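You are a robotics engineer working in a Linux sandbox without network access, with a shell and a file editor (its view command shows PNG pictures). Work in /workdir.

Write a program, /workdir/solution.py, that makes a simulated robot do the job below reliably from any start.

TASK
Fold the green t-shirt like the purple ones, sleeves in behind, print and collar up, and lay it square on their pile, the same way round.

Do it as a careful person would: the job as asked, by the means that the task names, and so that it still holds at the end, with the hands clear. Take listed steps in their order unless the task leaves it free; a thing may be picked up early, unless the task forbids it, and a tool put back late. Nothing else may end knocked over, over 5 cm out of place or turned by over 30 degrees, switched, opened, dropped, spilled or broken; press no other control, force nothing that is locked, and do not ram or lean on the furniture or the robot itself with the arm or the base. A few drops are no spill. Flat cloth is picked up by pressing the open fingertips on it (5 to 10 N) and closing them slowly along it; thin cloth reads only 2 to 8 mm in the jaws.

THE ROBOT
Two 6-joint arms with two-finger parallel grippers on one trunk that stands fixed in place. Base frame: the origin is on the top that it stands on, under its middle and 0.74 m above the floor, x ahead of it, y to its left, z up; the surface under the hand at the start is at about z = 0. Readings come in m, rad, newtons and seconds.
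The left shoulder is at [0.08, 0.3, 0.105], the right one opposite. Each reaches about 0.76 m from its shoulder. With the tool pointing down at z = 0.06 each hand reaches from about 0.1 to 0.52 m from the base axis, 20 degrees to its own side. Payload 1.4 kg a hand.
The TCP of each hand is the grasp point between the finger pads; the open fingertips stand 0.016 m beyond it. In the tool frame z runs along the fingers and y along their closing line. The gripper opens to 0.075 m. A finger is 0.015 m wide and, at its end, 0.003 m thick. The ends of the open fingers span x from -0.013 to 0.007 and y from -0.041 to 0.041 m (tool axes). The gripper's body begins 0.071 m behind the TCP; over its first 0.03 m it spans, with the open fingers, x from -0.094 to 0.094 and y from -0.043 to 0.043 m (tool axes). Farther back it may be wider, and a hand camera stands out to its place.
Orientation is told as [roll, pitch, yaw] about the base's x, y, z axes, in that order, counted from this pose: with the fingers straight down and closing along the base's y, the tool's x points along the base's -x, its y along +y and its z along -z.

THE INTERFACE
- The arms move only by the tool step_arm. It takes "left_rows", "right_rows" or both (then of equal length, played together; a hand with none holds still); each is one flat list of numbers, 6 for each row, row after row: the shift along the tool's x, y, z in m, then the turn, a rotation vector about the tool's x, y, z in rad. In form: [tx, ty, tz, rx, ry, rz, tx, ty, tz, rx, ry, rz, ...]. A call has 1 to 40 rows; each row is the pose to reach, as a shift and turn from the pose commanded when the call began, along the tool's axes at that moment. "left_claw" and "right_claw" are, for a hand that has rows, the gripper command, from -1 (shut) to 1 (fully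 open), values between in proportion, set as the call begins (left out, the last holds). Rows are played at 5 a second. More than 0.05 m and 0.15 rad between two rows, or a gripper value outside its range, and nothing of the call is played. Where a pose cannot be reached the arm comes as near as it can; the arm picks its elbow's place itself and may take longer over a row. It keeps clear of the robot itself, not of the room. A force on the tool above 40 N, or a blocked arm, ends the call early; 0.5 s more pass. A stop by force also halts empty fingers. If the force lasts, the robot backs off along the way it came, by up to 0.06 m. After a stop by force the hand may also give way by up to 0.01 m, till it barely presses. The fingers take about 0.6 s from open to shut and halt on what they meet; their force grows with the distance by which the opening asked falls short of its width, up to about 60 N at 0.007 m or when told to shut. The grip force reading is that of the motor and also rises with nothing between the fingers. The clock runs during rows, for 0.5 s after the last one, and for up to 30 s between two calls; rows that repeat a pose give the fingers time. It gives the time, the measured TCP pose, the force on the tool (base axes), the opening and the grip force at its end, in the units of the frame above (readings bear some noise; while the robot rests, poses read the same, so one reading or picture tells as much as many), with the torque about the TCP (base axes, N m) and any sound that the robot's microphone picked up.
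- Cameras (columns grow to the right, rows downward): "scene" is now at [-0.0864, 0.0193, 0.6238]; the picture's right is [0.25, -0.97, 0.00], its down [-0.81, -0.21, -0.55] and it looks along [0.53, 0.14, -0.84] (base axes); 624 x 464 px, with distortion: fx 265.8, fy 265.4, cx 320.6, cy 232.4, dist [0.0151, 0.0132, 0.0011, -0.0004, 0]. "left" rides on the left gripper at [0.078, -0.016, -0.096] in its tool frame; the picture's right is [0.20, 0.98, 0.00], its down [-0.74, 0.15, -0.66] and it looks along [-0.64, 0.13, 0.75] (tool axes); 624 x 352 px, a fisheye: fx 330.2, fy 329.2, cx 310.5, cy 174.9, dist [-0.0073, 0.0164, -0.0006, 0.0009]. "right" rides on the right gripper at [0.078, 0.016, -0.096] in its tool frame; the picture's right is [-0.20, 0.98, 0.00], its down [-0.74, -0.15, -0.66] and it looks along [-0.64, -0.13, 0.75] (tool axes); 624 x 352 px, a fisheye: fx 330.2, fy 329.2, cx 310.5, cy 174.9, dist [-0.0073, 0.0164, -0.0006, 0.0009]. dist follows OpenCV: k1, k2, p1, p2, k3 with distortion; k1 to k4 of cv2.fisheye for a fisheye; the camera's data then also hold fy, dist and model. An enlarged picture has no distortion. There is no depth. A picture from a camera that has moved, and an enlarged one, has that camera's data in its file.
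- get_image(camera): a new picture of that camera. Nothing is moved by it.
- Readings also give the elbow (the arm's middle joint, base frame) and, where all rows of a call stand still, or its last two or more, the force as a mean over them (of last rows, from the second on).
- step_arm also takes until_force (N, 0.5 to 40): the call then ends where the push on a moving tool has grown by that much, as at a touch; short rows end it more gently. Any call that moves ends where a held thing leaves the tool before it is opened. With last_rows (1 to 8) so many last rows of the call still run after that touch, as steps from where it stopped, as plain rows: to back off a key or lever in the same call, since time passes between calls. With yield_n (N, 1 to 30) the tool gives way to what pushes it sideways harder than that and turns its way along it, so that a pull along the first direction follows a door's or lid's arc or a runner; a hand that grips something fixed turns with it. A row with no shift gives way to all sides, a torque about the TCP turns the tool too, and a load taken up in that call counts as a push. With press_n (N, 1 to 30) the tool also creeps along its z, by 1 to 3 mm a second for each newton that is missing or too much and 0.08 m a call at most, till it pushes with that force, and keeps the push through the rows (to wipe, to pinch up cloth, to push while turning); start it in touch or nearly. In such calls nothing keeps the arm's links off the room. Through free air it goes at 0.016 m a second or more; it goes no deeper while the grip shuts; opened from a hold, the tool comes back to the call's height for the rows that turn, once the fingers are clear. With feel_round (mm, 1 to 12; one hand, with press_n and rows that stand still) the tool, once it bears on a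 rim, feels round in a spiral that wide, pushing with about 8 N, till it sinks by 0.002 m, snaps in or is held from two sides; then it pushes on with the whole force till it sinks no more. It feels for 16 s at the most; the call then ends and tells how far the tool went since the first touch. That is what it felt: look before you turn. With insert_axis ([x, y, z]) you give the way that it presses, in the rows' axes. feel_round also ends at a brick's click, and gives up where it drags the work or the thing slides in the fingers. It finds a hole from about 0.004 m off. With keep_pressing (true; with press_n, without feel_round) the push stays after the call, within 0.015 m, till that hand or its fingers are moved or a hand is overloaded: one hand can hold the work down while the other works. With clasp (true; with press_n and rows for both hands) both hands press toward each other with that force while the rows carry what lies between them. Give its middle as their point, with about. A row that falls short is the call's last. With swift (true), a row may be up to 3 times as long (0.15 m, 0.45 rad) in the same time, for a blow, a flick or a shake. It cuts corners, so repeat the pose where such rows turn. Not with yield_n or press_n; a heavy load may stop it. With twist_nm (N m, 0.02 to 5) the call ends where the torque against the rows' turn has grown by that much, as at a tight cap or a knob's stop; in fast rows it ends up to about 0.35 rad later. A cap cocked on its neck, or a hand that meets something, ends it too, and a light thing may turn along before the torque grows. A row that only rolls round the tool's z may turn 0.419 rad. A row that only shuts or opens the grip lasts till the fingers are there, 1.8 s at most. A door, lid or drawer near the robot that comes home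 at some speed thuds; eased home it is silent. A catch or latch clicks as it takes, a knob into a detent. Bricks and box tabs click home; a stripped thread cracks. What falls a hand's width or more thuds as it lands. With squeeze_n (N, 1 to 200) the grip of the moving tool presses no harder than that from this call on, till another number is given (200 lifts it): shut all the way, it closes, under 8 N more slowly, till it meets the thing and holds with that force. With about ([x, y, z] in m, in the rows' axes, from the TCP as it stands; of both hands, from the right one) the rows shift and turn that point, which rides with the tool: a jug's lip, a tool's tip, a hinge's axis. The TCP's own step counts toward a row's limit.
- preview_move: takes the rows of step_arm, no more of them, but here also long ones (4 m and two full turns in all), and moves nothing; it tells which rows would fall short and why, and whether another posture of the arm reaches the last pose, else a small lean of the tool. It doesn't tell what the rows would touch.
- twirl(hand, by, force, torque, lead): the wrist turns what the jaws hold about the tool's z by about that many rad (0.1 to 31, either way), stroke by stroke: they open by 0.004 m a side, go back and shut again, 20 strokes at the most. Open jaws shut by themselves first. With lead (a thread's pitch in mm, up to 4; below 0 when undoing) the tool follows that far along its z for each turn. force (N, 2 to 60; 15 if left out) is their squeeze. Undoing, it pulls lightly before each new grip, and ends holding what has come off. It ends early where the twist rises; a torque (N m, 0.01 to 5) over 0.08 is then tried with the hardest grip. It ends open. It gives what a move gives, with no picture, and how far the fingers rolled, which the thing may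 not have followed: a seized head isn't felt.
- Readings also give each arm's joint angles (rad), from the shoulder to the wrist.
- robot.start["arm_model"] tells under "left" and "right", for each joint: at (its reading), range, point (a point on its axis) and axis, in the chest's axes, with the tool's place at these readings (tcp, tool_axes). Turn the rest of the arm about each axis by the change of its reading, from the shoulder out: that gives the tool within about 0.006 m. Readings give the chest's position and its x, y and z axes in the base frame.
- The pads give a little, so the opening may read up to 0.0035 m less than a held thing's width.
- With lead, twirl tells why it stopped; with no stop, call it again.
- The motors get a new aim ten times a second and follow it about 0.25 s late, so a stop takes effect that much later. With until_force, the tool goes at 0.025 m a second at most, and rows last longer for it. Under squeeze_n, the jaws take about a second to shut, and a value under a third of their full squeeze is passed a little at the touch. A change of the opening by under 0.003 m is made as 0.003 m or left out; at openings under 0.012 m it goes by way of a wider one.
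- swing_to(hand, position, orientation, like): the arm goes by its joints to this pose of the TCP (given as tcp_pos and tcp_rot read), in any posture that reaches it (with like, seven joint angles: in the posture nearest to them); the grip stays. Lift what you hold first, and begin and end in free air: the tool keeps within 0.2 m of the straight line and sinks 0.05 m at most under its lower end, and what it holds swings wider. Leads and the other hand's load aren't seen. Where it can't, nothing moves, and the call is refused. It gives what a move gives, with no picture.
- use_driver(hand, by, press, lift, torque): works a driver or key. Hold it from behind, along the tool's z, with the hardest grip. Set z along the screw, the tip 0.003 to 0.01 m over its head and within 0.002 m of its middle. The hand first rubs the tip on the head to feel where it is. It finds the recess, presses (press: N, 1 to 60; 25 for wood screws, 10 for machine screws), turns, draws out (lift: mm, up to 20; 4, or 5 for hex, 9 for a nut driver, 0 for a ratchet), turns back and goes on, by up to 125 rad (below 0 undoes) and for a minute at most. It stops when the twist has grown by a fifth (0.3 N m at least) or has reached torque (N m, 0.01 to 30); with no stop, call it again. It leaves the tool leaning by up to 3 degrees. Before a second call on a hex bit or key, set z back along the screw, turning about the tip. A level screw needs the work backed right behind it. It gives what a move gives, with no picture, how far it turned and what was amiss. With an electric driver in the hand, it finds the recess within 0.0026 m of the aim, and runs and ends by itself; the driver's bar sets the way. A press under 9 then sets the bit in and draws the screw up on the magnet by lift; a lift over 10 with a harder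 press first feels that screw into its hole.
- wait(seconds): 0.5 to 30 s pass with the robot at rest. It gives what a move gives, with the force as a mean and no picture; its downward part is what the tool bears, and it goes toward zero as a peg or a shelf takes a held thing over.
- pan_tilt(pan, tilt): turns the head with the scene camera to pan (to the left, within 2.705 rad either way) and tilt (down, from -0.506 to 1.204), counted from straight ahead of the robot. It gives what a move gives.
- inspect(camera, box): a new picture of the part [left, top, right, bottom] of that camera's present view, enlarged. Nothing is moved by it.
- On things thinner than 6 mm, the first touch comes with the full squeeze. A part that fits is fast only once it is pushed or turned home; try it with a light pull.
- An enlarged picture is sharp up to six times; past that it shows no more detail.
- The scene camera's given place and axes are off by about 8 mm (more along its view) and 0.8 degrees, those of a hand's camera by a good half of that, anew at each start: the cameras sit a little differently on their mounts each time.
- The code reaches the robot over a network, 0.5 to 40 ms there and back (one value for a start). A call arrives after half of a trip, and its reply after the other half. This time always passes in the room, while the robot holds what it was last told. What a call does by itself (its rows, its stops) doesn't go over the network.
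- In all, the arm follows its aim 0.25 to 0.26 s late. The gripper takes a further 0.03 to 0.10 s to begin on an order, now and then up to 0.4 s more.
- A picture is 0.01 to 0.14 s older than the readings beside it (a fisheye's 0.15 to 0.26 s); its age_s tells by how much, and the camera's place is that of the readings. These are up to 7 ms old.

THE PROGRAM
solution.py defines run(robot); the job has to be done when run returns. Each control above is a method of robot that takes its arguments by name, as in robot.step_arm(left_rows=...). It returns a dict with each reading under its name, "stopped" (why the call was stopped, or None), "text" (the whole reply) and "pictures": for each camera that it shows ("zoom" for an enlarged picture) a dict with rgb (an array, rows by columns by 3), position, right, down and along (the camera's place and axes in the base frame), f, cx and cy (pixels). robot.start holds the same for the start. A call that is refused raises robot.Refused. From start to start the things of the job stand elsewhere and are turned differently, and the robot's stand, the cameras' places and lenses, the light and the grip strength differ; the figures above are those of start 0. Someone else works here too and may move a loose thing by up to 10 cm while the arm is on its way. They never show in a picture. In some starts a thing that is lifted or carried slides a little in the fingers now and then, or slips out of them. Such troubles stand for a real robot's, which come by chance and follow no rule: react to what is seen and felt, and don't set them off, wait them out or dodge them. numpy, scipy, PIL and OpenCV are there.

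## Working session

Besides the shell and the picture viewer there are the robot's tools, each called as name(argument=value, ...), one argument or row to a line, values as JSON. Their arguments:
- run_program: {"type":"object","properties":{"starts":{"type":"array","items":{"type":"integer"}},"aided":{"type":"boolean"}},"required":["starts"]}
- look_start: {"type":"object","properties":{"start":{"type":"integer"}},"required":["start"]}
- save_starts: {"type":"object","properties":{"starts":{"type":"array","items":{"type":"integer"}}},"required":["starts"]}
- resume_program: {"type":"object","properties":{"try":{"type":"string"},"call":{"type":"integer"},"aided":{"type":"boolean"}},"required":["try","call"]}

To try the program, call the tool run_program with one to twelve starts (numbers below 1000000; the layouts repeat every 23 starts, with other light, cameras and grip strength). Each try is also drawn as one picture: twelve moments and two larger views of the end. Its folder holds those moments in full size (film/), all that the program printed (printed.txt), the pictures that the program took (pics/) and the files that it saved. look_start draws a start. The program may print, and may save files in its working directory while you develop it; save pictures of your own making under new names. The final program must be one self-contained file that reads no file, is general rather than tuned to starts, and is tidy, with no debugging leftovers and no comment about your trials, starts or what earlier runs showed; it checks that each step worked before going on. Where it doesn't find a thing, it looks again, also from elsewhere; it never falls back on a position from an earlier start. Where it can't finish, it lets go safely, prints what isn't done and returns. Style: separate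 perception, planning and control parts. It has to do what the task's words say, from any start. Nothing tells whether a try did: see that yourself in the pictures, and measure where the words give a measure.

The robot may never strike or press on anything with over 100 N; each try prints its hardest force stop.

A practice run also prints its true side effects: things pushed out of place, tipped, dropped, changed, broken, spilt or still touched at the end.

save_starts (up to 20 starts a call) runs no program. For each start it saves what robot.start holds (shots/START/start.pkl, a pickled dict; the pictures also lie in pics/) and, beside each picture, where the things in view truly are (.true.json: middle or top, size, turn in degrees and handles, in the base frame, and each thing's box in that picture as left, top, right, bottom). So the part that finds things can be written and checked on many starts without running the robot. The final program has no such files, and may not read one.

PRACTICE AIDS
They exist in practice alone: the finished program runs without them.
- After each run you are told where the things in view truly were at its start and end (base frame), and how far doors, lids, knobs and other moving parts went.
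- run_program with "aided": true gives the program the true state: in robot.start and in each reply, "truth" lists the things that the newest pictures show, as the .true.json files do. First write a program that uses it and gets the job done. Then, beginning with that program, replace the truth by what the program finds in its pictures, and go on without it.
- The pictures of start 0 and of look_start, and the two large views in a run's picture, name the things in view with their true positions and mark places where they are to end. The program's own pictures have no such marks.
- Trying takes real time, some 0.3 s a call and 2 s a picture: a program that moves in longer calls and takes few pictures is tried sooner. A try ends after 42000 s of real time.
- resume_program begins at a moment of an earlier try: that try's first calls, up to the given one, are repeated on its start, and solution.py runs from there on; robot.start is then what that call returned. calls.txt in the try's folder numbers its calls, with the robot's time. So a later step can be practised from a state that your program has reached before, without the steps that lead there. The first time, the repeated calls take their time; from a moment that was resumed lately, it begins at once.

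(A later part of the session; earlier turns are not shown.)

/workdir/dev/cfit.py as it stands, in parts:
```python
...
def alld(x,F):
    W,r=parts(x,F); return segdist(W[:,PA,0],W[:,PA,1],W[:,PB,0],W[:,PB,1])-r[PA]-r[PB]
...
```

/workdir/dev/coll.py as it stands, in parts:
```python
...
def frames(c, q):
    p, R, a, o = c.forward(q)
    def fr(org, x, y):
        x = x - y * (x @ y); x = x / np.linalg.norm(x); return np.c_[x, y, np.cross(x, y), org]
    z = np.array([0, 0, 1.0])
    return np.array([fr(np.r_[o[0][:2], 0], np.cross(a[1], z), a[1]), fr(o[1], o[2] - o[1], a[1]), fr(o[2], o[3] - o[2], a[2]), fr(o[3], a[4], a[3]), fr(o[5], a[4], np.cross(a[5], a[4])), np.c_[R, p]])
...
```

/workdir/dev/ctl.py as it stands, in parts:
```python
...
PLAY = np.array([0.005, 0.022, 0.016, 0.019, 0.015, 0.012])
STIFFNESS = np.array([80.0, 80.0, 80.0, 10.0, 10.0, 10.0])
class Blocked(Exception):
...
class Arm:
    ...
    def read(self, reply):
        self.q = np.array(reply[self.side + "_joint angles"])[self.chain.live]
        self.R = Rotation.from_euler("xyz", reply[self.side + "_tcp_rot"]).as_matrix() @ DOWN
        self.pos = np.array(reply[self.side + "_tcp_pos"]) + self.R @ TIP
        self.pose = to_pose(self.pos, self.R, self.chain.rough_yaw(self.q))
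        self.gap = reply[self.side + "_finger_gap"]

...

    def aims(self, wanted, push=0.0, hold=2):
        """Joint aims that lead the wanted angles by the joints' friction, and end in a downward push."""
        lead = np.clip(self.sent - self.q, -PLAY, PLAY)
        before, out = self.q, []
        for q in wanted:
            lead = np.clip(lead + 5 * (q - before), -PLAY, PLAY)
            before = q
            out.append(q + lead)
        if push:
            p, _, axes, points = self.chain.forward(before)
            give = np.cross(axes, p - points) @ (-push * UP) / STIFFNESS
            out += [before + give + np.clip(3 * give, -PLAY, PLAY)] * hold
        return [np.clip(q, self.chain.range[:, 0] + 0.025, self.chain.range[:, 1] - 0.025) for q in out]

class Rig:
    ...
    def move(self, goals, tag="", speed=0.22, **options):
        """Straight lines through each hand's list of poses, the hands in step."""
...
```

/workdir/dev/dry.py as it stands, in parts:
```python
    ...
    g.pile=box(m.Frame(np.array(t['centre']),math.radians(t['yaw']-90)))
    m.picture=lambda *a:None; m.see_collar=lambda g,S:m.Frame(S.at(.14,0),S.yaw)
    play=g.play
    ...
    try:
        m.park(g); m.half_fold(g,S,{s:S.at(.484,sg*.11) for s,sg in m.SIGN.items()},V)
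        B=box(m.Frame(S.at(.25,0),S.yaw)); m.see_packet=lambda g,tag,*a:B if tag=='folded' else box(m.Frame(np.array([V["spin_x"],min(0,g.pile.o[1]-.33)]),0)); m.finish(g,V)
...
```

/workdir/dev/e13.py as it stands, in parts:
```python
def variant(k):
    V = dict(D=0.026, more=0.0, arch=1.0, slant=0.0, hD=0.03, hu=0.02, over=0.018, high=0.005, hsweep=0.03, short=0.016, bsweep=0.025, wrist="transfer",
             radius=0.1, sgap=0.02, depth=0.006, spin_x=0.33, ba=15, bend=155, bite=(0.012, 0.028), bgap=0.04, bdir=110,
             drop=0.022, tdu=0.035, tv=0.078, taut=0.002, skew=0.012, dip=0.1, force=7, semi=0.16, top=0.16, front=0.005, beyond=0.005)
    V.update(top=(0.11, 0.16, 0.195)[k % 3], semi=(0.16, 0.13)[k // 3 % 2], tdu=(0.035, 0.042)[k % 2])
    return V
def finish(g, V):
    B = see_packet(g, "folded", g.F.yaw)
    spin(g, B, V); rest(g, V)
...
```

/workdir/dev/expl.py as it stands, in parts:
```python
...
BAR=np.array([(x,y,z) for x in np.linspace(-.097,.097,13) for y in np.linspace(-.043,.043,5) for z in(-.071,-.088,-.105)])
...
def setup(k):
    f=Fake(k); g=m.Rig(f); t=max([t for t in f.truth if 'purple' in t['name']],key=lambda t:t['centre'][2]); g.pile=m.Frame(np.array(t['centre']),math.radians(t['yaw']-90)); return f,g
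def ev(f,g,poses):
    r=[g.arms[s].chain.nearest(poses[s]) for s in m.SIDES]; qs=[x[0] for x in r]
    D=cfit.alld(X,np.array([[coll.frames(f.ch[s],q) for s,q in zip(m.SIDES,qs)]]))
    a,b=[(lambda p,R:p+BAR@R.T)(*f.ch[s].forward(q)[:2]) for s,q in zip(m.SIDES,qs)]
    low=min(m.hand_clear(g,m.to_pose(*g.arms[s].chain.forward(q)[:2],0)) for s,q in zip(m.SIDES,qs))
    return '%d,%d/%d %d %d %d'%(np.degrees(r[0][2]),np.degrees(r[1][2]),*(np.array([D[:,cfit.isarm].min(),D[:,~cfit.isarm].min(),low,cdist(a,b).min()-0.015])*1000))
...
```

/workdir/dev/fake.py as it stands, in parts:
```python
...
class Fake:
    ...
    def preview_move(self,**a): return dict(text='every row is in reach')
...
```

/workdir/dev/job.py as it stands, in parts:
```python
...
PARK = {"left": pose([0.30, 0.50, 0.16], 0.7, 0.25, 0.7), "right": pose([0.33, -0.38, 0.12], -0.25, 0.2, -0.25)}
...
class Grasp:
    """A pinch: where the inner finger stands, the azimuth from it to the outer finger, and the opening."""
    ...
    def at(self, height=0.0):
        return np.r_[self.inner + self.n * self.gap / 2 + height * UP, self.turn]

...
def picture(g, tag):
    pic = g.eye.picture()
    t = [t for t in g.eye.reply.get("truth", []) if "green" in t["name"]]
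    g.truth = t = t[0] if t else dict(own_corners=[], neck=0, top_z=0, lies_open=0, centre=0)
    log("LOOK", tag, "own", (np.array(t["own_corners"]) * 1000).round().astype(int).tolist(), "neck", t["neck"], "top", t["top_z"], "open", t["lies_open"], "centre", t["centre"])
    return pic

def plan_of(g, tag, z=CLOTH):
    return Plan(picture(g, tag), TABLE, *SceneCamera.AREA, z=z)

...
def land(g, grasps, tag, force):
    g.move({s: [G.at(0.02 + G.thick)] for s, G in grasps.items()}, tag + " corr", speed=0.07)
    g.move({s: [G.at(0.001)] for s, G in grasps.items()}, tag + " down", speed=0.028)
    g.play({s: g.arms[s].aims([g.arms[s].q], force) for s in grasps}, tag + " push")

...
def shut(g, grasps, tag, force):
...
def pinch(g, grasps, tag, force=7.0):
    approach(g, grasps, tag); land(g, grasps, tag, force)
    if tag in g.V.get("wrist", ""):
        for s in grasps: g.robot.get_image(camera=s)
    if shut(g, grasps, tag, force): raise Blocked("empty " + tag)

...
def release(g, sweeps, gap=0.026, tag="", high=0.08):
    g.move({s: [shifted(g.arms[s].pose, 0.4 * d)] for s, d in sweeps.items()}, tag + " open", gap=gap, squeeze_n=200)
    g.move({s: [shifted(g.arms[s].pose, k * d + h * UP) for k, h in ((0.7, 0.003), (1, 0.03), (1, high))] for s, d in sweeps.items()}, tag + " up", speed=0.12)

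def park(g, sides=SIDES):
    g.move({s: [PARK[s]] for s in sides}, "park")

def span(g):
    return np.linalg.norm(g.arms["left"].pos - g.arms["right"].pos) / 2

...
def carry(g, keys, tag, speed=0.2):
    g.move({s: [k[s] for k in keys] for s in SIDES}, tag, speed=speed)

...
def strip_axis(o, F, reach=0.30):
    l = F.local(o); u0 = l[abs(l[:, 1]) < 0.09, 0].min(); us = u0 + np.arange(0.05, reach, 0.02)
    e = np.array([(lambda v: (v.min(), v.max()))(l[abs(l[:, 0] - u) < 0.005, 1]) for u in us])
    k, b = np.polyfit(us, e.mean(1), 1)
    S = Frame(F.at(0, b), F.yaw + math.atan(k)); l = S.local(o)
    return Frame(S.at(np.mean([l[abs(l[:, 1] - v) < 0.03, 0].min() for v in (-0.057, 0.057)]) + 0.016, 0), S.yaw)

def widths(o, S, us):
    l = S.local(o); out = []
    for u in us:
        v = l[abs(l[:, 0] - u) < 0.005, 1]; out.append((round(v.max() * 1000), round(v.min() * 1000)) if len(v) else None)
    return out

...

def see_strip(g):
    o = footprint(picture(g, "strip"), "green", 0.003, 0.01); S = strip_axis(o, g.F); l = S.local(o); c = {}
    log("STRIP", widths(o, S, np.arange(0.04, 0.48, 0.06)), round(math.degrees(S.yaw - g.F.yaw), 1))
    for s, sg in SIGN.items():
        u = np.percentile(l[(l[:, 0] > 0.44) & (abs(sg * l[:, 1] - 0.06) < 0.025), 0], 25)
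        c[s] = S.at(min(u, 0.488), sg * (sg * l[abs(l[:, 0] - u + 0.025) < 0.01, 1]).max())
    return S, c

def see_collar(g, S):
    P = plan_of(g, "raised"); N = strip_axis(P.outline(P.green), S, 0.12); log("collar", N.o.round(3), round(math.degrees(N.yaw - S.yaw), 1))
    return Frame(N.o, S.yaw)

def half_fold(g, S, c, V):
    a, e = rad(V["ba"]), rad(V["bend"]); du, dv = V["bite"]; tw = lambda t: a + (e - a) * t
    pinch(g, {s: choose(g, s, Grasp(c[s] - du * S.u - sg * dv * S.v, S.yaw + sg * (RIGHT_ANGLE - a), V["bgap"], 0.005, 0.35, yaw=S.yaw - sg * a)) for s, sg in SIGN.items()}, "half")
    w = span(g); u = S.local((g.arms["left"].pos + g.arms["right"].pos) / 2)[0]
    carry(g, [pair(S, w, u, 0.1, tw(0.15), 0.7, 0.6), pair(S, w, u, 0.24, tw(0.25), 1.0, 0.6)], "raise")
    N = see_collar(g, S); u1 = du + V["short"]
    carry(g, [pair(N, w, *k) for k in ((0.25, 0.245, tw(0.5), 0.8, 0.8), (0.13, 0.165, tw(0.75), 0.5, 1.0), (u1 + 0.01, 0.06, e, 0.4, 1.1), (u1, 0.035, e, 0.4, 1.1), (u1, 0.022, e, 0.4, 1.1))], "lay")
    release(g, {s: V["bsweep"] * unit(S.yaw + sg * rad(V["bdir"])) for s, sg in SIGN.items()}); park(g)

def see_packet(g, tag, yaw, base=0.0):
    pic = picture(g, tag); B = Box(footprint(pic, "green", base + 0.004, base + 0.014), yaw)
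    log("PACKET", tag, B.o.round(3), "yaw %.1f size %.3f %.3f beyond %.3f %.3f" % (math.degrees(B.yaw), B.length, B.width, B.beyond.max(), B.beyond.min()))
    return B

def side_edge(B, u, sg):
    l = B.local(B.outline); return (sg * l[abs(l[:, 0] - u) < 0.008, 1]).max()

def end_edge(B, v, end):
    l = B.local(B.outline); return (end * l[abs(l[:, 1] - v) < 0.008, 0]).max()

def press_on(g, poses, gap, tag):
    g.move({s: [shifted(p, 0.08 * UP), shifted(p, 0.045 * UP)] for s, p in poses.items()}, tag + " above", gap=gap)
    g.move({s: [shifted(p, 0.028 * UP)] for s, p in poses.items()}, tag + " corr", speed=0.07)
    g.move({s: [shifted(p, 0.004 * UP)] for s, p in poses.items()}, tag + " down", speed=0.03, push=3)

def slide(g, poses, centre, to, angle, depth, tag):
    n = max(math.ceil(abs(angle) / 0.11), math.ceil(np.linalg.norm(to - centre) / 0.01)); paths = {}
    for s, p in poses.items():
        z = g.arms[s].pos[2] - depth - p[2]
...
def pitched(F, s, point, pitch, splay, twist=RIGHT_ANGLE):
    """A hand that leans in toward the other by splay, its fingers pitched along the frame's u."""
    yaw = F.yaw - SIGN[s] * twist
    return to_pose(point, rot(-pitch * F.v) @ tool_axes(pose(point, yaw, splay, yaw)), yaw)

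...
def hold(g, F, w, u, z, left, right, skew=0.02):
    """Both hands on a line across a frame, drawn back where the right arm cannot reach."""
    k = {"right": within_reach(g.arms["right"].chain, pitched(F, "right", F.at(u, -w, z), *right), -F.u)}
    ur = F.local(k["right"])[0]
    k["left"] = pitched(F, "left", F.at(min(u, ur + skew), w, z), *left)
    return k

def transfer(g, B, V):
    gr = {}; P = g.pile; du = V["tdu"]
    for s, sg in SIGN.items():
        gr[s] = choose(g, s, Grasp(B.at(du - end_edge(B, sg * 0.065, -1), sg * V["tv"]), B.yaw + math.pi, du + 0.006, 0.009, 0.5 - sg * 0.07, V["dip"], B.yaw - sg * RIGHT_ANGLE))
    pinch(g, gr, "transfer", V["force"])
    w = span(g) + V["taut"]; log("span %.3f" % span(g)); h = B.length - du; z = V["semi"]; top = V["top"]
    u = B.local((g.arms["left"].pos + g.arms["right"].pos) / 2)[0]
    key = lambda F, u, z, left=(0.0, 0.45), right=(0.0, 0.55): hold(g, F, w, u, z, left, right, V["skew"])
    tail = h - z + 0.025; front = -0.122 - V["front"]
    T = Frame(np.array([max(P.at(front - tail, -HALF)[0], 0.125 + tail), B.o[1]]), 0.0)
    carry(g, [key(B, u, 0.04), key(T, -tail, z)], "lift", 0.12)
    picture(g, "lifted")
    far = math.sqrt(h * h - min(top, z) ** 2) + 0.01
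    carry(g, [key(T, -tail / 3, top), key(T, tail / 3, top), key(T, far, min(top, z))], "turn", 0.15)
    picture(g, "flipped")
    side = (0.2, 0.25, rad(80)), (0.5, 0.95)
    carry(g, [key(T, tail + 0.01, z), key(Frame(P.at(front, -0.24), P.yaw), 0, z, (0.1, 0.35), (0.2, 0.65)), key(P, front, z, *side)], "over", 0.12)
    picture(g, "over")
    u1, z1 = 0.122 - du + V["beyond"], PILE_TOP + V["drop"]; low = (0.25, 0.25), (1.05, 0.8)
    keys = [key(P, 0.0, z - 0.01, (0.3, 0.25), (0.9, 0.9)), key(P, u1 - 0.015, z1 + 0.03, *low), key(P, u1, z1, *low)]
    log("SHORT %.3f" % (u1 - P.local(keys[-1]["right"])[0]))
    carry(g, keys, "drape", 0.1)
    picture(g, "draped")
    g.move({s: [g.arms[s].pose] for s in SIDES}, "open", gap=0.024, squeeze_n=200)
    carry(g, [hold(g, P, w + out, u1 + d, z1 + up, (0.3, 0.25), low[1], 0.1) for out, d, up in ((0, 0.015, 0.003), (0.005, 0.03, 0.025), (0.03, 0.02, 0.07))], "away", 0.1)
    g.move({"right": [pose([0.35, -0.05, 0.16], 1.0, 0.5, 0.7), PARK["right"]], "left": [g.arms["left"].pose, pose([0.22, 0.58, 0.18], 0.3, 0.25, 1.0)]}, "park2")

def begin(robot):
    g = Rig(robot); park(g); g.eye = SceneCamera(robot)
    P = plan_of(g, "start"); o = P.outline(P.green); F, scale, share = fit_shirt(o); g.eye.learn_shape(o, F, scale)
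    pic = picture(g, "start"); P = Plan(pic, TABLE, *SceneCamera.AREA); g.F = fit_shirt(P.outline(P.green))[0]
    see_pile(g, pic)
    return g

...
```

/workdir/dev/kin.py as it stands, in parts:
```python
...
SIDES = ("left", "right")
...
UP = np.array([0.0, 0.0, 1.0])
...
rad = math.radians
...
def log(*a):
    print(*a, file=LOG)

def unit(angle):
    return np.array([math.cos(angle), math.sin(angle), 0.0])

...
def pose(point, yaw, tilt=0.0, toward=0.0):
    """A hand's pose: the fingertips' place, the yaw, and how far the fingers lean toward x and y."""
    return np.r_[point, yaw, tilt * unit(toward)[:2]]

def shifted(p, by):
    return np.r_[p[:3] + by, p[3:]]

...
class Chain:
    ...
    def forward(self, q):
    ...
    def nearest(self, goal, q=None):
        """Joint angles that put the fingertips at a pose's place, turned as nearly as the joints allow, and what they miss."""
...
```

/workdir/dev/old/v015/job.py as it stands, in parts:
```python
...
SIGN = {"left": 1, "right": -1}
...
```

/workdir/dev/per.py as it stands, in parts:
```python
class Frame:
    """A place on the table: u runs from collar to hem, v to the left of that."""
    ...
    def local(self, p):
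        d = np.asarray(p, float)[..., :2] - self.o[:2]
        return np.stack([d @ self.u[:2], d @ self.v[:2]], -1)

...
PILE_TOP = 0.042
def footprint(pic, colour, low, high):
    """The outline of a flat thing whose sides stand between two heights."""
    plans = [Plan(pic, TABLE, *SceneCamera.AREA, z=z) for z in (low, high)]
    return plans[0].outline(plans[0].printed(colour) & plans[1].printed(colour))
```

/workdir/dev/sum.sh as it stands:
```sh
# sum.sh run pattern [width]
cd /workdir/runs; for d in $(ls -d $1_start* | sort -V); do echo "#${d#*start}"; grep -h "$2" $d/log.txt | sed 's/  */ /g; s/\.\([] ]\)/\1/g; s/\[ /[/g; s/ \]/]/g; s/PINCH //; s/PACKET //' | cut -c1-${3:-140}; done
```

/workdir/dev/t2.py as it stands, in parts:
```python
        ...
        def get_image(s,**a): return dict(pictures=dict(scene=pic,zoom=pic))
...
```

View /workdir/pics/m.png

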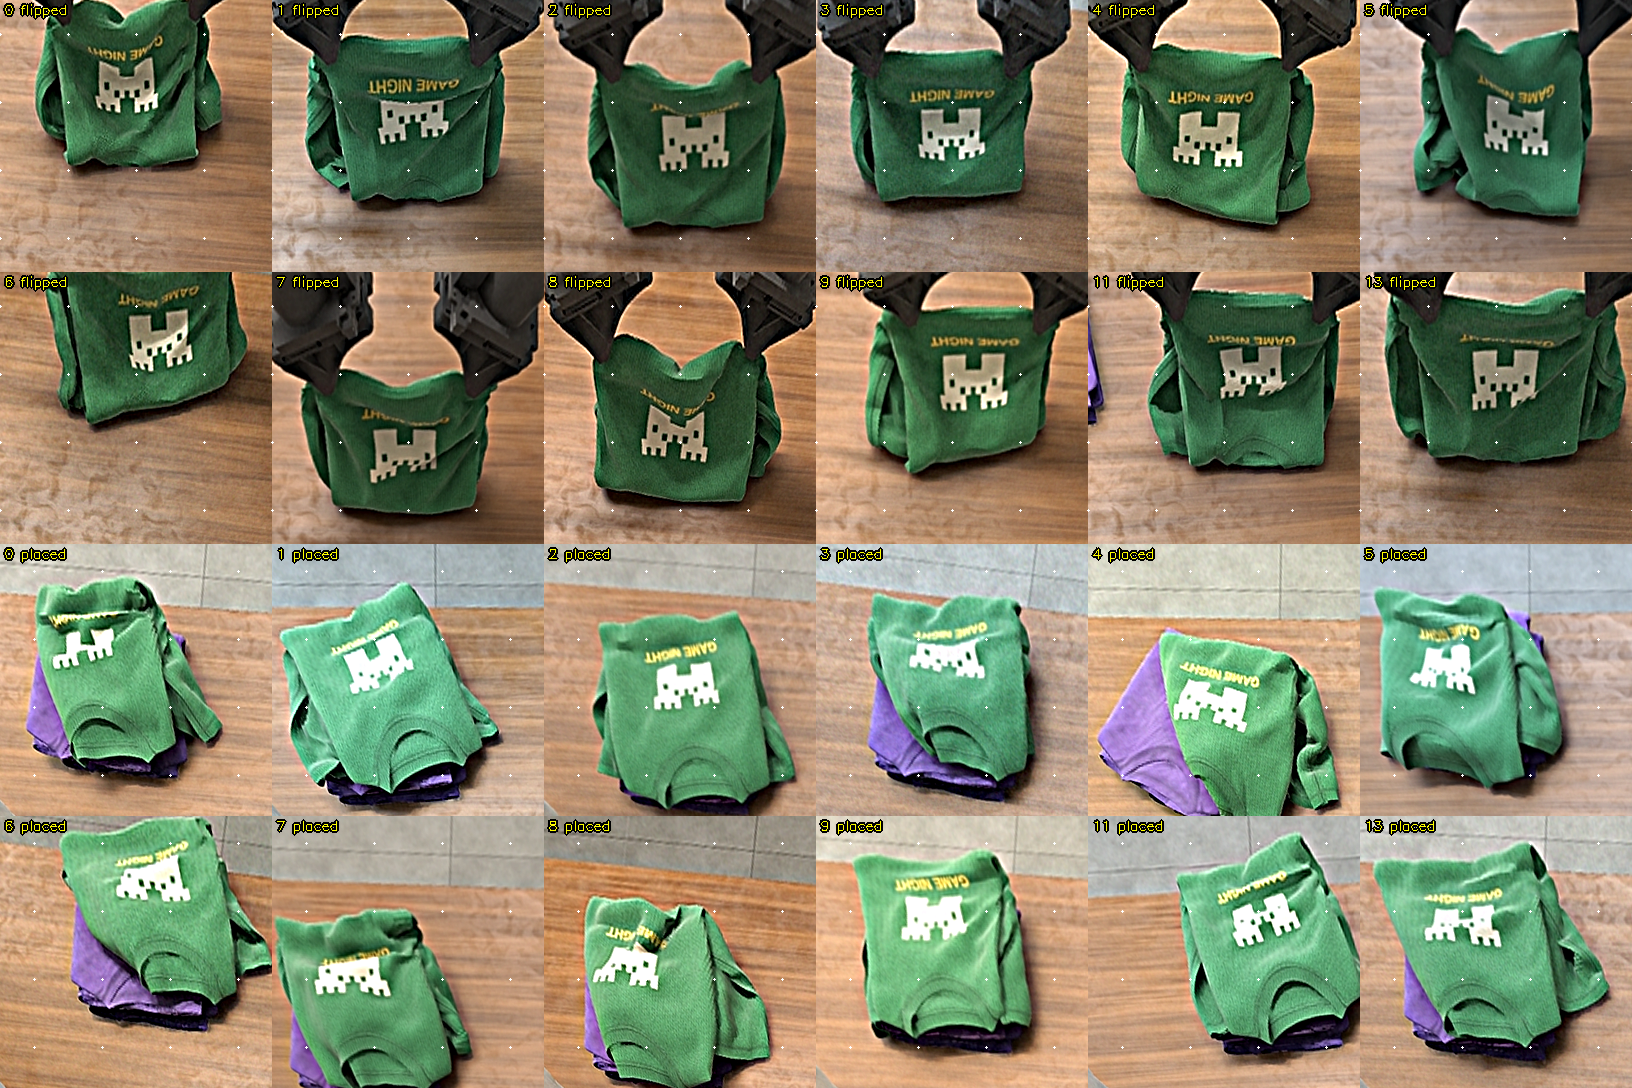

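```bash
cd /workdir/dev && bash sum.sh 018 "RESULT" 60 | tr '\n' ' '; python3 tv.py 6 0.05 0.24,0.64,0.17,0.57 0.68 018/0,1,3,4,6,7,9,13:placed && cp ../pics/m.png /tmp/a.png && python3 mm.py 4 408 018/0:-4,-3 018/3:-4,-3 018/6:-4,-3 018/9:-4,-3 && python3 -c "
import cv2,numpy as np
a=cv2.imread('/tmp/a.png')[:272];b=cv2.imread('/workdir/pics/m.png');h=b.shape[0]//2;w=min(a.shape[1],b.shape[1]);cv2.imwrite('/workdir/pics/m.png',np.vstack([a[:,:w],b[:170,:w],b[h:h+170,:w]]))"
```

```text
#0 RESULT [-0.009 -0.008] 11.0 #1 RESULT [-0.018 0.005] 4.5 #2 #3 RESULT [0.008 -0.01] 3.8 #4 RESULT [-0.008 -0.019] -8.8 #5 RESULT [-0.059 -0.073] -16.7 #6 RESULT [0.005 0.001] 16.1 #7 RESULT [0.002 -0.003] -1.7 #8 #9 RESULT [-0.011 0.008] 12.9 #11 RESULT [0.024 -0.011] -2.9 #13 RESULT [0.013 -0.006] 7.5 
```

View /workdir/pics/m.png

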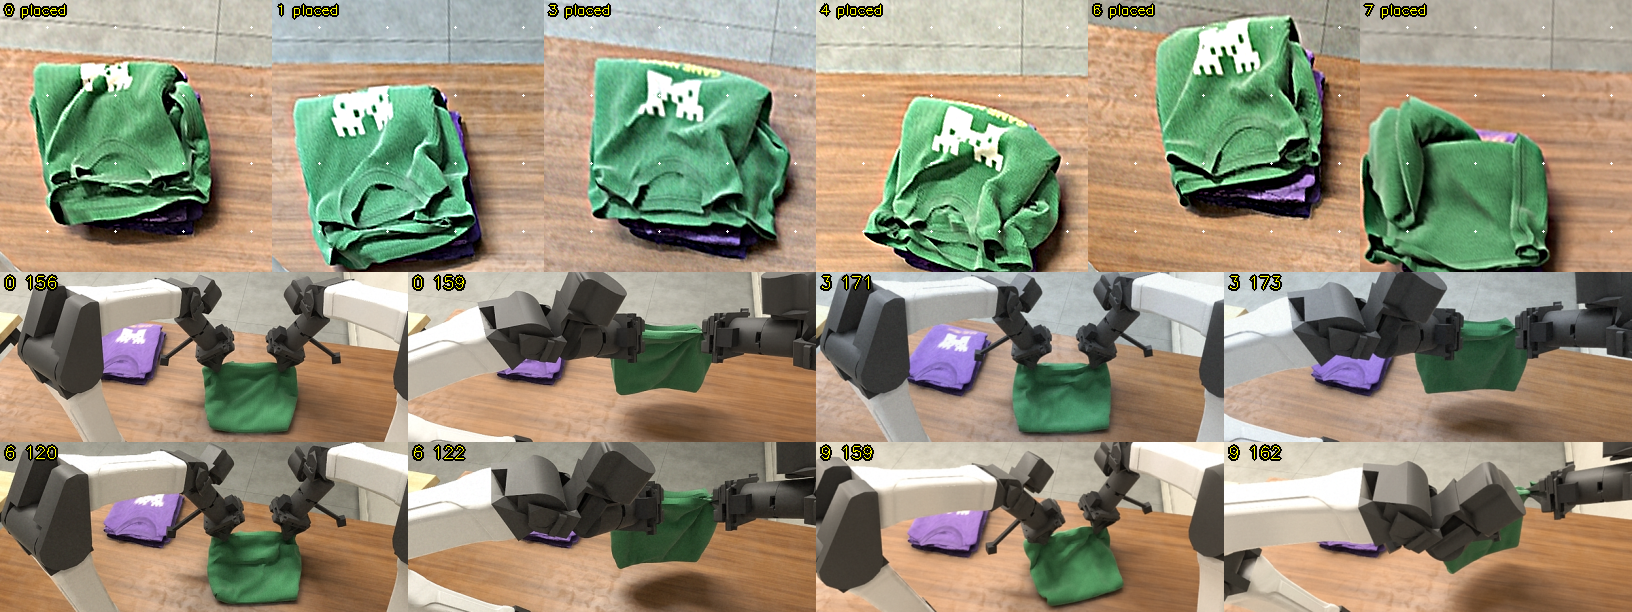

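```bash
cd /workdir/dev && cp job.py old/job_019.py && cat cfit.py | sed -n 1,25p | cut -c1-220; cat > x1.py <<'E'
from expl import *
for k in (18,15,3,7,14,4,11,1):
    f,g=setup(k); t=[t for t in f.truth if 'green' in t['name']][0]; n=np.array(t['neck']); h=np.array(t['own_corners'])[:2].mean(0); S=m.Frame(n,math.atan2(*(h-n)[1::-1]))
    print(k,n[:2])
    for pitch in (0.06,-0.1):
        print('  ',pitch,*['%-22s'%ev(f,g,{s:m.pitched(S,s,S.at(0.015,sg*0.085,0.0),pitch,sp[i]) for i,(s,sg) in enumerate(m.SIGN.items())}) for sp in ((0.1,0.45),(0.3,0.3),(0.45,0.1),(0.45,0.45))])
E
python3 x1.py
```

```text
from coll import *
from scipy.optimize import least_squares
F,kind,right,Q=pickle.load(open('cdata.pkl','rb'))
init=[(0,0,0,0,.02,0,.11,.05),(1,0,0,0,.264,0,0,.045),(2,0,-.01,0,0,.01,0,.05),(2,.05,0,.05,.252,0,0,.04),(3,0,0,0,0,0,-.07,.04),(3,0,0,-.07,.09,0,-.07,.04),(4,0,0,.04,0,0,-.03,.04),
 (5,-.04,-.03,-.09,-.04,.03,-.09,.035),(5,-.06,0,-.09,.0,0,-.09,.03),(5,0,0,-.1,.08,-.016,-.1,.025),(5,0,.01,0,-.03,.02,-.07,.015),(5,0,-.01,0,-.03,-.02,-.07,.015),(2,0,0,0,.06,0,.06,.045),(3,0,-.01,0,0,.01,0,.04)]
link=np.array([r[0] for r in init]); x0=np.r_[np.array([r[1:] for r in init]).ravel(),0,0,0,0,0,.65,.045, 0,0,0,0,0,.03,.055]
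K=len(link)
pa=[(i,j) for i in range(K) for j in range(K) if link[i]+link[j]>=2]
A,B=np.array(pa).T
own=[(i,j) for i in range(K) for j in range(K) if link[i]==0 and link[j]>=3]
OA,OB=np.array(own).T
def parts(x,F):
    caps=x[:7*K].reshape(K,7); st=x[7*K:].reshape(-1,7)
    L,R=world(F[:,0],link,caps,1),world(F[:,1],link,caps,-1)
    S=np.broadcast_to(st[:,:6].reshape(1,-1,2,3),(len(F),len(st),2,3))
    return np.concatenate([L,R,S],1),np.r_[caps[:,6],caps[:,6],st[:,6]]
mov=np.where(link>=2)[0]
PA=np.r_[A,OA,OA+K,mov,mov+K,mov,mov+K]; PB=np.r_[B+K,OB,OB+K,[2*K]*(2*len(mov)),[2*K+1]*(2*len(mov))]
isarm=np.arange(len(PA))<len(A)
def alld(x,F):
    W,r=parts(x,F); return segdist(W[:,PA,0],W[:,PA,1],W[:,PB,0],W[:,PB,1])-r[PA]-r[PB]
def some(x,F,idx):
    W,r=parts(x,F); n=np.arange(len(F)); a,b=PA[idx],PB[idx]
    return segdist(W[n,a,0],W[n,a,1],W[n,b,0],W[n,b,1])-r[a]-r[b]
if __name__=='__main__':
18 [0.087 0.073]
   0.06 0,0/9 -22 51 25        0,0/19 -36 70 26       0,0/14 -39 51 25       0,0/79 -39 51 61      
   -0.1 0,0/14 -8 50 25        0,0/24 -24 69 26       0,0/19 -32 50 25       0,0/79 -32 50 61      
15 [0.094 0.059]
   0.06 0,0/8 -11 51 25        0,0/17 -30 70 26       0,0/12 -39 51 25       0,0/79 -39 51 61      
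   -0.1 0,0/12 0 50 25         0,0/21 -18 69 26       0,0/16 -30 50 25       0,0/79 -30 50 61      
3 [0.077 0.047]
   0.06 0,0/10 -4 51 25        0,0/18 -24 70 26       0,0/13 -36 51 25       0,0/79 -36 51 61      
   -0.1 0,0/13 6 50 25         0,0/22 -14 69 26       0,0/16 -27 50 25       0,0/79 -27 50 61      
7 [0.081 0.028]
   0.06 0,0/5 8 51 25          0,0/13 -15 70 26       0,0/7 -31 51 25        0,0/74 -31 51 61      
   -0.1 0,0/8 15 50 25         0,0/15 -9 69 26        0,0/9 -25 50 25        0,0/77 -25 50 61      
14 [ 0.075 -0.033]
   0.06 0,0/6 -38 51 25        0,0/12 -22 70 26       0,0/5 2 51 25          0,0/73 -38 51 61      
   -0.1 0,0/8 -34 50 25        0,0/14 -17 69 26       0,0/7 7 50 25          0,0/75 -34 50 61      
4 [ 0.081 -0.033]
   0.06 0,0/5 -38 51 25        0,0/12 -22 70 26       0,0/5 3 51 25          0,0/73 -38 51 61      
   -0.1 0,0/7 -34 50 25        0,0/14 -18 69 26       0,0/7 6 50 25          0,0/75 -34 50 61      
11 [ 0.102 -0.05 ]
   0.06 0,0/12 -31 51 25       0,0/17 -20 70 26       0,0/8 -1 51 25         0,0/79 -31 51 61      
   -0.1 0,0/16 -22 50 25       0,0/21 -9 69 26        0,0/12 10 50 25        0,0/79 -22 50 61      
1 [0.106 0.025]
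   0.06 0,0/7 15 51 25         0,0/15 -8 70 26        0,0/7 -24 51 25        0,0/76 -24 51 61      
   -0.1 0,0/10 23 50 25        0,0/18 -1 69 26        0,0/11 -17 50 25       0,0/79 -17 50 61      
```

```bash
cd /workdir/dev && cat > x1.py <<'E'
from expl import *
import itertools
K=cfit.K
def one(f,g,s,p):
    q,off,t=g.arms[s].chain.nearest(p); return q,t,coll.frames(f.ch[s],q),(lambda p,R:p+BAR@R.T)(*f.ch[s].forward(q)[:2])
for k in (18,20,3,7,14,21,11,2):
    f,g=setup(k); t=[t for t in f.truth if 'green' in t['name']][0]; n=np.array(t['neck']); h=np.array(t['own_corners'])[:2].mean(0); S=m.Frame(n,math.atan2(*(h-n)[1::-1])); out=[]
    for tws,u,v,pits in (((75,90,105),0.02,0.09,(0.05,)),((75,90,105),0.02,0.09,(-0.15,)),((170,180),0.028,0.095,(-0.2,-0.35,-0.5))):
        C={s:[((tw,pi,sp),)+one(f,g,s,m.pitched(S,s,S.at(u,sg*v,0.0),pi,sp,math.radians(tw))) for tw in tws for pi in pits for sp in ((-0.2,-0.1,0,0.1,0.2,0.3,0.4,0.5,0.6) if tw<150 else (0,))] for s,sg in m.SIGN.items()}
        prs=[(a,b) for a in C['left'] for b in C['right'] if a[2]<0.03 and b[2]<0.03]
        D=cfit.alld(X,np.array([[a[3],b[3]] for a,b in prs])); bar=np.array([cdist(a[4],b[4]).min()-0.015 for a,b in prs])
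        sc=np.minimum(D.min(1),bar); i=sc.argmax(); out.append('%s %s %d/%d/%d'%(prs[i][0][0],prs[i][1][0],1000*D[i,cfit.isarm].min(),1000*D[i,~cfit.isarm].min(),1000*bar[i]))
    print(k,n[:2],*out,sep=' | ')
E
python3 x1.py
```

```text
18 | [0.087 0.073] | (105, 0.05, -0.1) (75, 0.05, 0.6) 16/11/27 | (105, -0.15, 0) (105, -0.15, 0.6) 32/25/28 | (170, -0.2, 0) (180, -0.5, 0) 11/21/76
20 | [0.088 0.063] | (75, 0.05, -0.2) (75, 0.05, 0.6) 27/19/19 | (105, -0.15, 0.1) (105, -0.15, 0.6) 50/28/38 | (170, -0.2, 0) (180, -0.5, 0) 11/22/76
3 | [0.077 0.047] | (105, 0.05, 0) (75, 0.05, 0.6) 32/19/36 | (105, -0.15, 0.1) (90, -0.15, 0.5) 33/25/33 | (180, -0.2, 0) (180, -0.5, 0) 16/16/87
7 | [0.081 0.028] | (75, 0.05, -0.2) (75, 0.05, 0.6) 19/18/19 | (105, -0.15, 0.1) (75, -0.15, 0.5) 29/27/35 | (180, -0.2, 0) (180, -0.5, 0) 24/33/88
14 | [ 0.075 -0.033] | (75, 0.05, 0.6) (75, 0.05, -0.1) 24/23/21 | (75, -0.15, 0.6) (105, -0.15, 0) 30/25/36 | (180, -0.5, 0) (180, -0.2, 0) 25/23/88
21 | [ 0.078 -0.027] | (75, 0.05, 0.6) (75, 0.05, -0.2) 16/14/19 | (75, -0.15, 0.5) (105, -0.15, 0.1) 27/21/35 | (180, -0.5, 0) (180, -0.2, 0) 28/29/88
11 | [ 0.102 -0.05 ] | (75, 0.05, 0.6) (105, 0.05, 0) 31/24/36 | (75, -0.15, 0.6) (105, -0.15, 0) 36/39/36 | (180, -0.5, 0) (170, -0.2, 0) 17/39/76
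2 | [ 0.093 -0.005] | (105, 0.05, 0.4) (75, 0.05, 0.2) 27/25/33 | (105, -0.15, 0.5) (75, -0.15, 0.1) 32/28/35 | (170, -0.5, 0) (180, -0.2, 0) 33/38/72
```

```bash
cd /workdir/dev && python3 - <<'E'
s=open('job.py').read()
a=s.index('def see_strip('); b=s.index('def see_packet(')
s=s[:a]+'''def see_strip(g):
    o = footprint(picture(g, "strip"), "green", 0.003, 0.01); S = strip_axis(o, g.F); l = S.local(o); c = {}
    log("STRIP", widths(o, S, np.arange(0.04, 0.48, 0.06)), round(math.degrees(S.yaw - g.F.yaw), 1))
    for s, sg in SIGN.items():
        v = (sg * l[abs(l[:, 0] - 0.03) < 0.01, 1]).max() - g.V["ain"]
        c[s] = S.at(l[abs(sg * l[:, 1] - v) < 0.003, 0].min(), sg * v)
    log("shoulders", [S.local(p).round(3) for p in c.values()])
    return S, c

def see_hem(g, S):
    P = plan_of(g, "raised"); l = S.local(np.stack([P.U, P.V], -1)[P.green])
    ends = [l[abs(l[:, 1] - v) < 0.005, 0].max(initial=0) for v in np.arange(-0.08, 0.081, 0.02)]; log("hem ends", np.round(ends, 3))
    return Frame(S.at(np.sort(ends)[-3], 0), S.yaw)

def allowed(g, poses):
    rows = {}
    for s, ps in poses.items():
        arm = g.arms[s]; qs = [arm.sent] + [arm.chain.nearest(p)[0] for p in ps]
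        rows[s + "_rows"] = arm.rows([q for a, b in zip(qs, qs[1:]) for q in np.linspace(a, b, 4)[1:]])
    text = g.robot.preview_move(**rows)["text"]
    if "fall short" in text: log(text[:300])
    return "fall short" not in text

def end_grasp(F, s, edge, bite, thick, pitch, splay):
    G = Grasp(edge + bite * F.u, F.yaw + math.pi, bite + 0.007, thick); G.turn = pitched(F, s, edge, pitch, splay)[3:]
    return G

def half_fold(g, S, c, V):
    near = min(SIDES, key=lambda s: np.linalg.norm(c[s] - g.arms[s].chain.point[0])); du = V["adu"]
    key = lambda F, u, z, pitch=0.0, splay=0.42: hold(g, F, w, u, z, (pitch, splay), (pitch, splay))
    w = 0.12; via = key(S, 0.2, 0.1, 0, 0.3)
    for pitch, a, b in ((0.06, 0.1, 0.52), (0.06, 0.0, 0.58), (-0.04, 0.1, 0.52), (-0.04, -0.03, 0.6), (-0.15, 0.05, 0.55), (-0.15, -0.08, 0.62)):
        gr = {s: end_grasp(S, s, c[s], du, 0.005, pitch, a if s == near else b) for s in SIDES}
        if all(allowed(g, {s: [via[s], gr[s].at(0.05), shifted(gr[s].at(), -0.004 * S.u + sg * d * S.v)] for s, sg in SIGN.items()}) for d in (-0.003, 0.004)): break
    else: raise Blocked("no shoulder pose")
    log("shoulder pose", near, pitch, a, b)
    g.move({s: [via[s], shifted(G.at(0.06), 0.05 * S.u), G.at(0.045)] for s, G in gr.items()}, "half above", gap=du + 0.007, squeeze_n=200)
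    land(g, gr, "half", 7.0)
    for s in SIDES: g.robot.get_image(camera=s)
    if shut(g, gr, "half", 7.0): raise Blocked("empty half")
    w = span(g) + V["ataut"]
    g.move({s: [shifted(g.arms[s].pose, 0.05 * UP + 0.02 * S.u)] for s in SIDES}, "raise", speed=0.12)
    carry(g, [key(S, 0.09, 0.15, 0, 0.33), key(S, 0.13, 0.235, 0.1, 0.45)], "raise", 0.15)
    H = see_hem(g, S); u1 = -du - V["short"]
    carry(g, [key(H, *k) for k in ((-0.22, 0.215, 0.1), (-0.14, 0.175, 0.05), (-0.07, 0.11), (u1 + V["past"], 0.06), (u1 + V["past"], 0.04), (u1, 0.022))], "lay", V["aspeed"])
    picture(g, "laid")
    release(g, {s: V["bsweep"] * unit(S.yaw + sg * 0.15) for s, sg in SIGN.items()}); park(g)

'''+s[b:]
a=s.index('def transfer('); b=s.index('def begin(')
s=s[:a]+'''def transfer(g, B, V):
    gr = {}; P = g.pile; du = V["tdu"]
    for s, sg in SIGN.items():
        v = sg * min(side_edge(B, 0.035 - B.length / 2, sg) - 0.022, 0.088)
        gr[s] = end_grasp(B, s, B.at(-end_edge(B, v, -1), v), du, 0.009, V["dip"], 0.47 - sg * 0.09)
    log("grips", [B.local(G.inner).round(3) for G in gr.values()])
    pinch(g, gr, "transfer", V["force"])
    w = span(g) + V["taut"]; u, v = B.local((g.arms["left"].pos + g.arms["right"].pos) / 2); h = B.length / 2 - u; z = PILE_TOP + h
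    log("span %.3f h %.3f v %.3f" % (span(g), h, v))
    key = lambda F, u, z, left, right: hold(g, Frame(F.at(0, v), F.yaw), w, u, z, left, right, V["skew"])
    carry(g, [key(B, u + 0.01, 0.06, (0.1, 0.42), (0.1, 0.55))], "lift", 0.12)
    picture(g, "lifted")
    carry(g, [key(B, u + 0.07, 0.15, (0.2, 0.45), (0.2, 0.55)), key(B, u + 0.17, z + 0.04, (0.6, 0.45), (0.6, 0.6))], "lift", 0.15)
    picture(g, "hang")
    u0 = 0.122 + V["overhang"]; u1 = 0.125 - h; z1 = PILE_TOP + V["drop"]; tw = rad(V["tend"])
    high = (1.2, 0.3), (1.2, 0.85); low = (0.65, 0.15, tw), (0.85, 0.85)
    keys = [key(P, -0.03, z + 0.04, *high), key(P, u0, z + 0.025, *high), key(P, u0, z - 0.025, *high)]
    log("SHORT %.3f" % (u0 - P.local(keys[-1]["right"])[0]))
    carry(g, keys[:2], "over", 0.15); carry(g, keys[2:], "touch", 0.1)
    picture(g, "over")
    carry(g, [key(P, (u0 + u1) / 2, (z + z1) / 2 + V["bulge"], (1.0, 0.2, tw), (1.1, 0.85)), key(P, u1 + 0.008, z1 + 0.03, *low), key(P, u1, z1, *low)], "drape", 0.12)
    picture(g, "draped")
    at = {s: P.local(g.arms[s].pos) for s in SIDES}
    sweep = lambda t, h: {"left": pitched(P, "left", P.at(*at["left"] - [0.04 * t, 0], z1 + h), 0.65 - 0.3 * t, 0.15, tw), "right": pitched(P, "right", P.at(*at["right"] - [0.035 * t, 0.02 * t], z1 + h), 0.85 - 0.3 * t, 0.85)}
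    g.move({s: [p] for s, p in sweep(0.1, 0).items()}, "open", gap=0.024, squeeze_n=200)
    carry(g, [sweep(1, 0), sweep(1.2, 0.03), sweep(1, 0.08)], "away", 0.12)
    g.move({"right": [pose([0.35, -0.05, 0.16], 1.0, 0.5, 0.7), PARK["right"]], "left": [g.arms["left"].pose, pose([0.22, 0.58, 0.18], 0.3, 0.25, 1.0)]}, "park2")

'''+s[b:]
open('job.py','w').write(s)
s=open('e13.py').read()
a=s.index('def variant'); b=s.index('def finish')
s='''def variant(k):
    V = dict(D=0.026, more=0.0, arch=1.0, slant=0.0, hD=0.03, hu=0.02, over=0.018, high=0.005, hsweep=0.03, wrist="transfer",
             ain=0.018, adu=0.03, ataut=0.002, short=0.008, past=0.008, aspeed=0.2, bsweep=0.025,
             radius=0.1, sgap=0.02, depth=0.006, spin_x=0.33,
             drop=0.022, tdu=0.036, taut=0.003, skew=0.03, dip=0.1, force=7, overhang=0.01, tend=70, bulge=0.02)
    V.update(aspeed=(0.12, 0.22)[k % 2], adu=(0.026, 0.034)[k // 2 % 2], tdu=(0.033, 0.038, 0.043)[k % 3])
    return V
'''+s[b:]
open('e14.py','w').write(s)
s=open('dry.py').read()
s=s.replace("m.see_collar=lambda g,S:m.Frame(S.at(.14,0),S.yaw)","m.see_hem=lambda g,S:m.Frame(S.at(.375,0),S.yaw)").replace("S.at(.484,sg*.11)","S.at(.002,sg*.087)")
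open('dry.py','w').write(s)
E
cat kin.py ctl.py per.py job.py e14.py > ../solution.py; python3 dry.py 0 4 7 11 18 | sed 's/\. / /g' | cut -c1-420
```

```text
0 83 {'half above': [30, 5, 83, 39], 'half corr': [23, -2, 61, 37], 'half down': [23, -10, 37, 38], 'half push': [25, -15, 37, 40], 'half shut': [50, -15, 30, 78], 'raise': [32, -1, 63, 44], 'transfer shut': [134, 31, 21, 111]} ['l [-1 0 0.] [ 0 0 -0.] r [-1 -1 0.] [10 2 22.]', 'l [-0 0 -0.] [ 0 0 -0.] r [-0 0 1.] [0 0 0.]'] []
4 83 {'half above': [30, 12, 85, 39], 'half corr': [20, 6, 61, 37], 'half down': [21, -1, 37, 38], 'half push': [22, -14, 37, 40], 'half shut': [48, -25, 31, 78], 'raise': [36, 0, 62, 51], 'transfer shut': [134, 35, 22, 111], 'drape': [23, -1, 26, 75], 'open': [18, -2, 35, 82], 'away': [14, 2, 45, 92]} ['l [-0 -0 0.] [-0 0 -0.] r [-1 0 1.] [1 1 2.]', 'l [ 0 -0 0.] [ 8 -0 7.] r [-1 0 1.] [0 0 0.]'] []
7 82 {'half above': [31, 18, 85, 39], 'half corr': [20, 12, 61, 37], 'half down': [21, 4, 37, 39], 'half push': [23, -17, 38, 41], 'half shut': [50, -30, 32, 79], 'raise': [41, 11, 64, 52], 'transfer shut': [136, 34, 21, 112], 'over': [10, 28, 229, 89], 'drape': [0, -2, 25, 66], 'open': [2, -7, 32, 75], 'away': [-2, -8, 45, 87]} ['l [-0 0 0.] [1 1 1.] r [-1 -2 2.] [ 9 2 19.]', 'l [-0 -0 1.] [14 -2 12.] r [-0 -0 -0.] 
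11 80 {'half above': [34, 9, 85, 41], 'half corr': [23, 3, 61, 37], 'half down': [25, -6, 37, 38], 'half push': [26, -11, 37, 40], 'half shut': [54, -7, 30, 80], 'raise': [34, 5, 63, 45], 'transfer push': [86, 19, 29, 69], 'transfer shut': [135, 32, 21, 109]} ['l [-1 0 0.] [-0 0 -0.] r [-0 -1 0.] [1 6 8.]', 'l [-1 1 0.] [0 0 0.] r [ 0 -0 0.] [0 0 0.]'] []
18 83 {'half above': [28, -11, 81, 38], 'half corr': [25, -18, 60, 38], 'half down': [26, -27, 37, 39], 'half push': [27, -32, 36, 40], 'half shut': [54, -24, 29, 80], 'raise': [35, -16, 62, 45], 'transfer shut': [134, 31, 21, 112], 'drape': [34, 18, 24, 78], 'open': [38, 17, 37, 83], 'away': [32, 17, 45, 92]} ['l [1 0 2.] [0 1 0.] r [-1 -2 0.] [11 -0 22.]', 'l [1 0 1.] [ 9 -1 8.] r [ 0 -0 0.] [0 0 0.]'] []
```

```bash
cd /workdir/dev && python3 - <<'E'
s=open('ctl.py').read()
s=s.replace('''        if push:
            p, _, axes, points = self.chain.forward(before)
            give = np.cross(axes, p - points) @ (-push * UP) / STIFFNESS
            out += [before + give + np.clip(3 * give, -PLAY, PLAY)] * hold
''','''        if push:
            out += [self.pushing(before, push)] * hold
''').replace('''    def aims(self''','''    def pushing(self, q, force):
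        """The joint aim that makes the soft joints push down with a force from a posture."""
        p, _, axes, points = self.chain.forward(q)
        give = np.cross(axes, p - points) @ (-force * UP) / STIFFNESS
        return q + give + np.clip(3 * give, -PLAY, PLAY)

    def aims(self''')
open('ctl.py','w').write(s)
E
cat kin.py ctl.py per.py job.py e14.py > ../solution.py
cat > x1.py <<'E'
from expl import *
K=cfit.K; f,g=setup(0); own=(~cfit.isarm)&(cfit.PB<K); pole=(cfit.PB>=2*K)&(cfit.PA<K)
arm=g.arms['left']; qr=g.arms['right'].q
for pitch in (0.06,-0.1):
  for y in (0.16,0.14,0.115,0.087,0.06,0.035,0.015):
    out=[]
    for sp in ((-0.25,-0.15,-0.05,0.05,0.15) if y>0.08 else (0.3,0.4,0.5,0.6,0.7)):
        q,_,t=arm.chain.nearest(m.pitched(m.TABLE,'left',np.array([0.1,y,0]),pitch,sp)); r=[]
        for qq in (q,arm.pushing(q,5)):
            D=cfit.alld(X,np.array([[coll.frames(f.ch['left'],qq),coll.frames(f.ch['right'],qr)]]))[0]; r+=[D[own].min()*1000,D[pole].min()*1000]
        out.append('%5.2f: %3d %3d > %3d %3d (%d)'%(sp,*r,math.degrees(t)))
    print(pitch,y,*out,sep='|')
E
python3 x1.py
```

```text
0.06|0.16|-0.25:  13  21 >  11  13 (0)|-0.15:  -1  27 >  -3  21 (0)|-0.05: -15  35 > -18  30 (0)| 0.05: -29  42 > -34  39 (0)| 0.15: -41  50 > -50  51 (0)
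0.06|0.14|-0.25:  32  10 >  30   2 (0)|-0.15:  17  16 >  14   9 (0)|-0.05:   3  23 >   0  17 (0)| 0.05: -10  30 > -15  25 (0)| 0.15: -23  37 > -32  36 (0)
0.06|0.115|-0.25:  55   3 >  53  -4 (0)|-0.15:  41   8 >  38   0 (0)|-0.05:  26  13 >  23   6 (0)| 0.05:  13  18 >   7  12 (0)| 0.15:   0  24 >  -9  20 (0)
0.06|0.087|-0.25:  82   4 >  80  -2 (0)|-0.15:  67   7 >  65   0 (0)|-0.05:  53  10 >  49   2 (0)| 0.05:  39  13 >  34   5 (0)| 0.15:  26  17 >  16   9 (0)
0.06|0.06| 0.30:  33  19 >  16   8 (0)| 0.40:  21  22 >   2  12 (0)| 0.50:  11  26 > -11  17 (0)| 0.60:   2  30 > -24  23 (0)| 0.70:  -5  35 > -35  30 (0)
0.06|0.035| 0.30:  57  20 >  40   6 (0)| 0.40:  45  20 >  25   8 (0)| 0.50:  35  22 >  11  10 (0)| 0.60:  26  24 >  -1  13 (0)| 0.70:  18  27 > -12  17 (0)
0.06|0.015| 0.30:  76  20 >  59   7 (0)| 0.40:  64  20 >  44   6 (0)| 0.50:  54  21 >  30   7 (0)| 0.60:  45  22 >  17   8 (0)| 0.70:  34  22 >   6  10 (0)
-0.1|0.16|-0.25:  19  29 >  17  23 (0)|-0.15:   5  37 >   3  32 (0)|-0.05:  -7  45 > -10  42 (0)| 0.05: -20  53 > -23  51 (0)| 0.15: -32  62 > -36  61 (0)
-0.1|0.14|-0.25:  37  20 >  35  13 (0)|-0.15:  23  27 >  20  22 (0)|-0.05:   9  35 >   6  30 (0)| 0.05:  -4  42 >  -8  39 (0)| 0.15: -16  50 > -22  48 (0)
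-0.1|0.115|-0.25:  60  14 >  57   7 (0)|-0.15:  45  20 >  43  14 (0)|-0.05:  31  26 >  28  21 (0)| 0.05:  17  32 >  13  28 (0)| 0.15:   4  39 >  -1  35 (0)
-0.1|0.087|-0.25:  86  16 >  83  10 (0)|-0.15:  71  20 >  68  14 (0)|-0.05:  57  24 >  53  17 (0)| 0.05:  43  28 >  38  22 (0)| 0.15:  30  33 >  22  26 (0)
-0.1|0.06| 0.30:  36  37 >  21  27 (0)| 0.40:  25  40 >   6  30 (0)| 0.50:  14  43 >  -7  34 (0)| 0.60:   6  44 > -19  39 (0)| 0.70:  -1  44 > -29  44 (0)
-0.1|0.035| 0.30:  60  30 >  44  25 (0)| 0.40:  48  30 >  29  26 (0)| 0.50:  38  30 >  15  28 (0)| 0.60:  29  31 >   3  31 (0)| 0.70:  21  31 >  -7  34 (0)
-0.1|0.015| 0.30:  78  24 >  62  25 (0)| 0.40:  67  24 >  47  26 (0)| 0.50:  57  24 >  33  26 (0)| 0.60:  48  24 >  21  27 (0)| 0.70:  41  24 >  10  28 (0)
```

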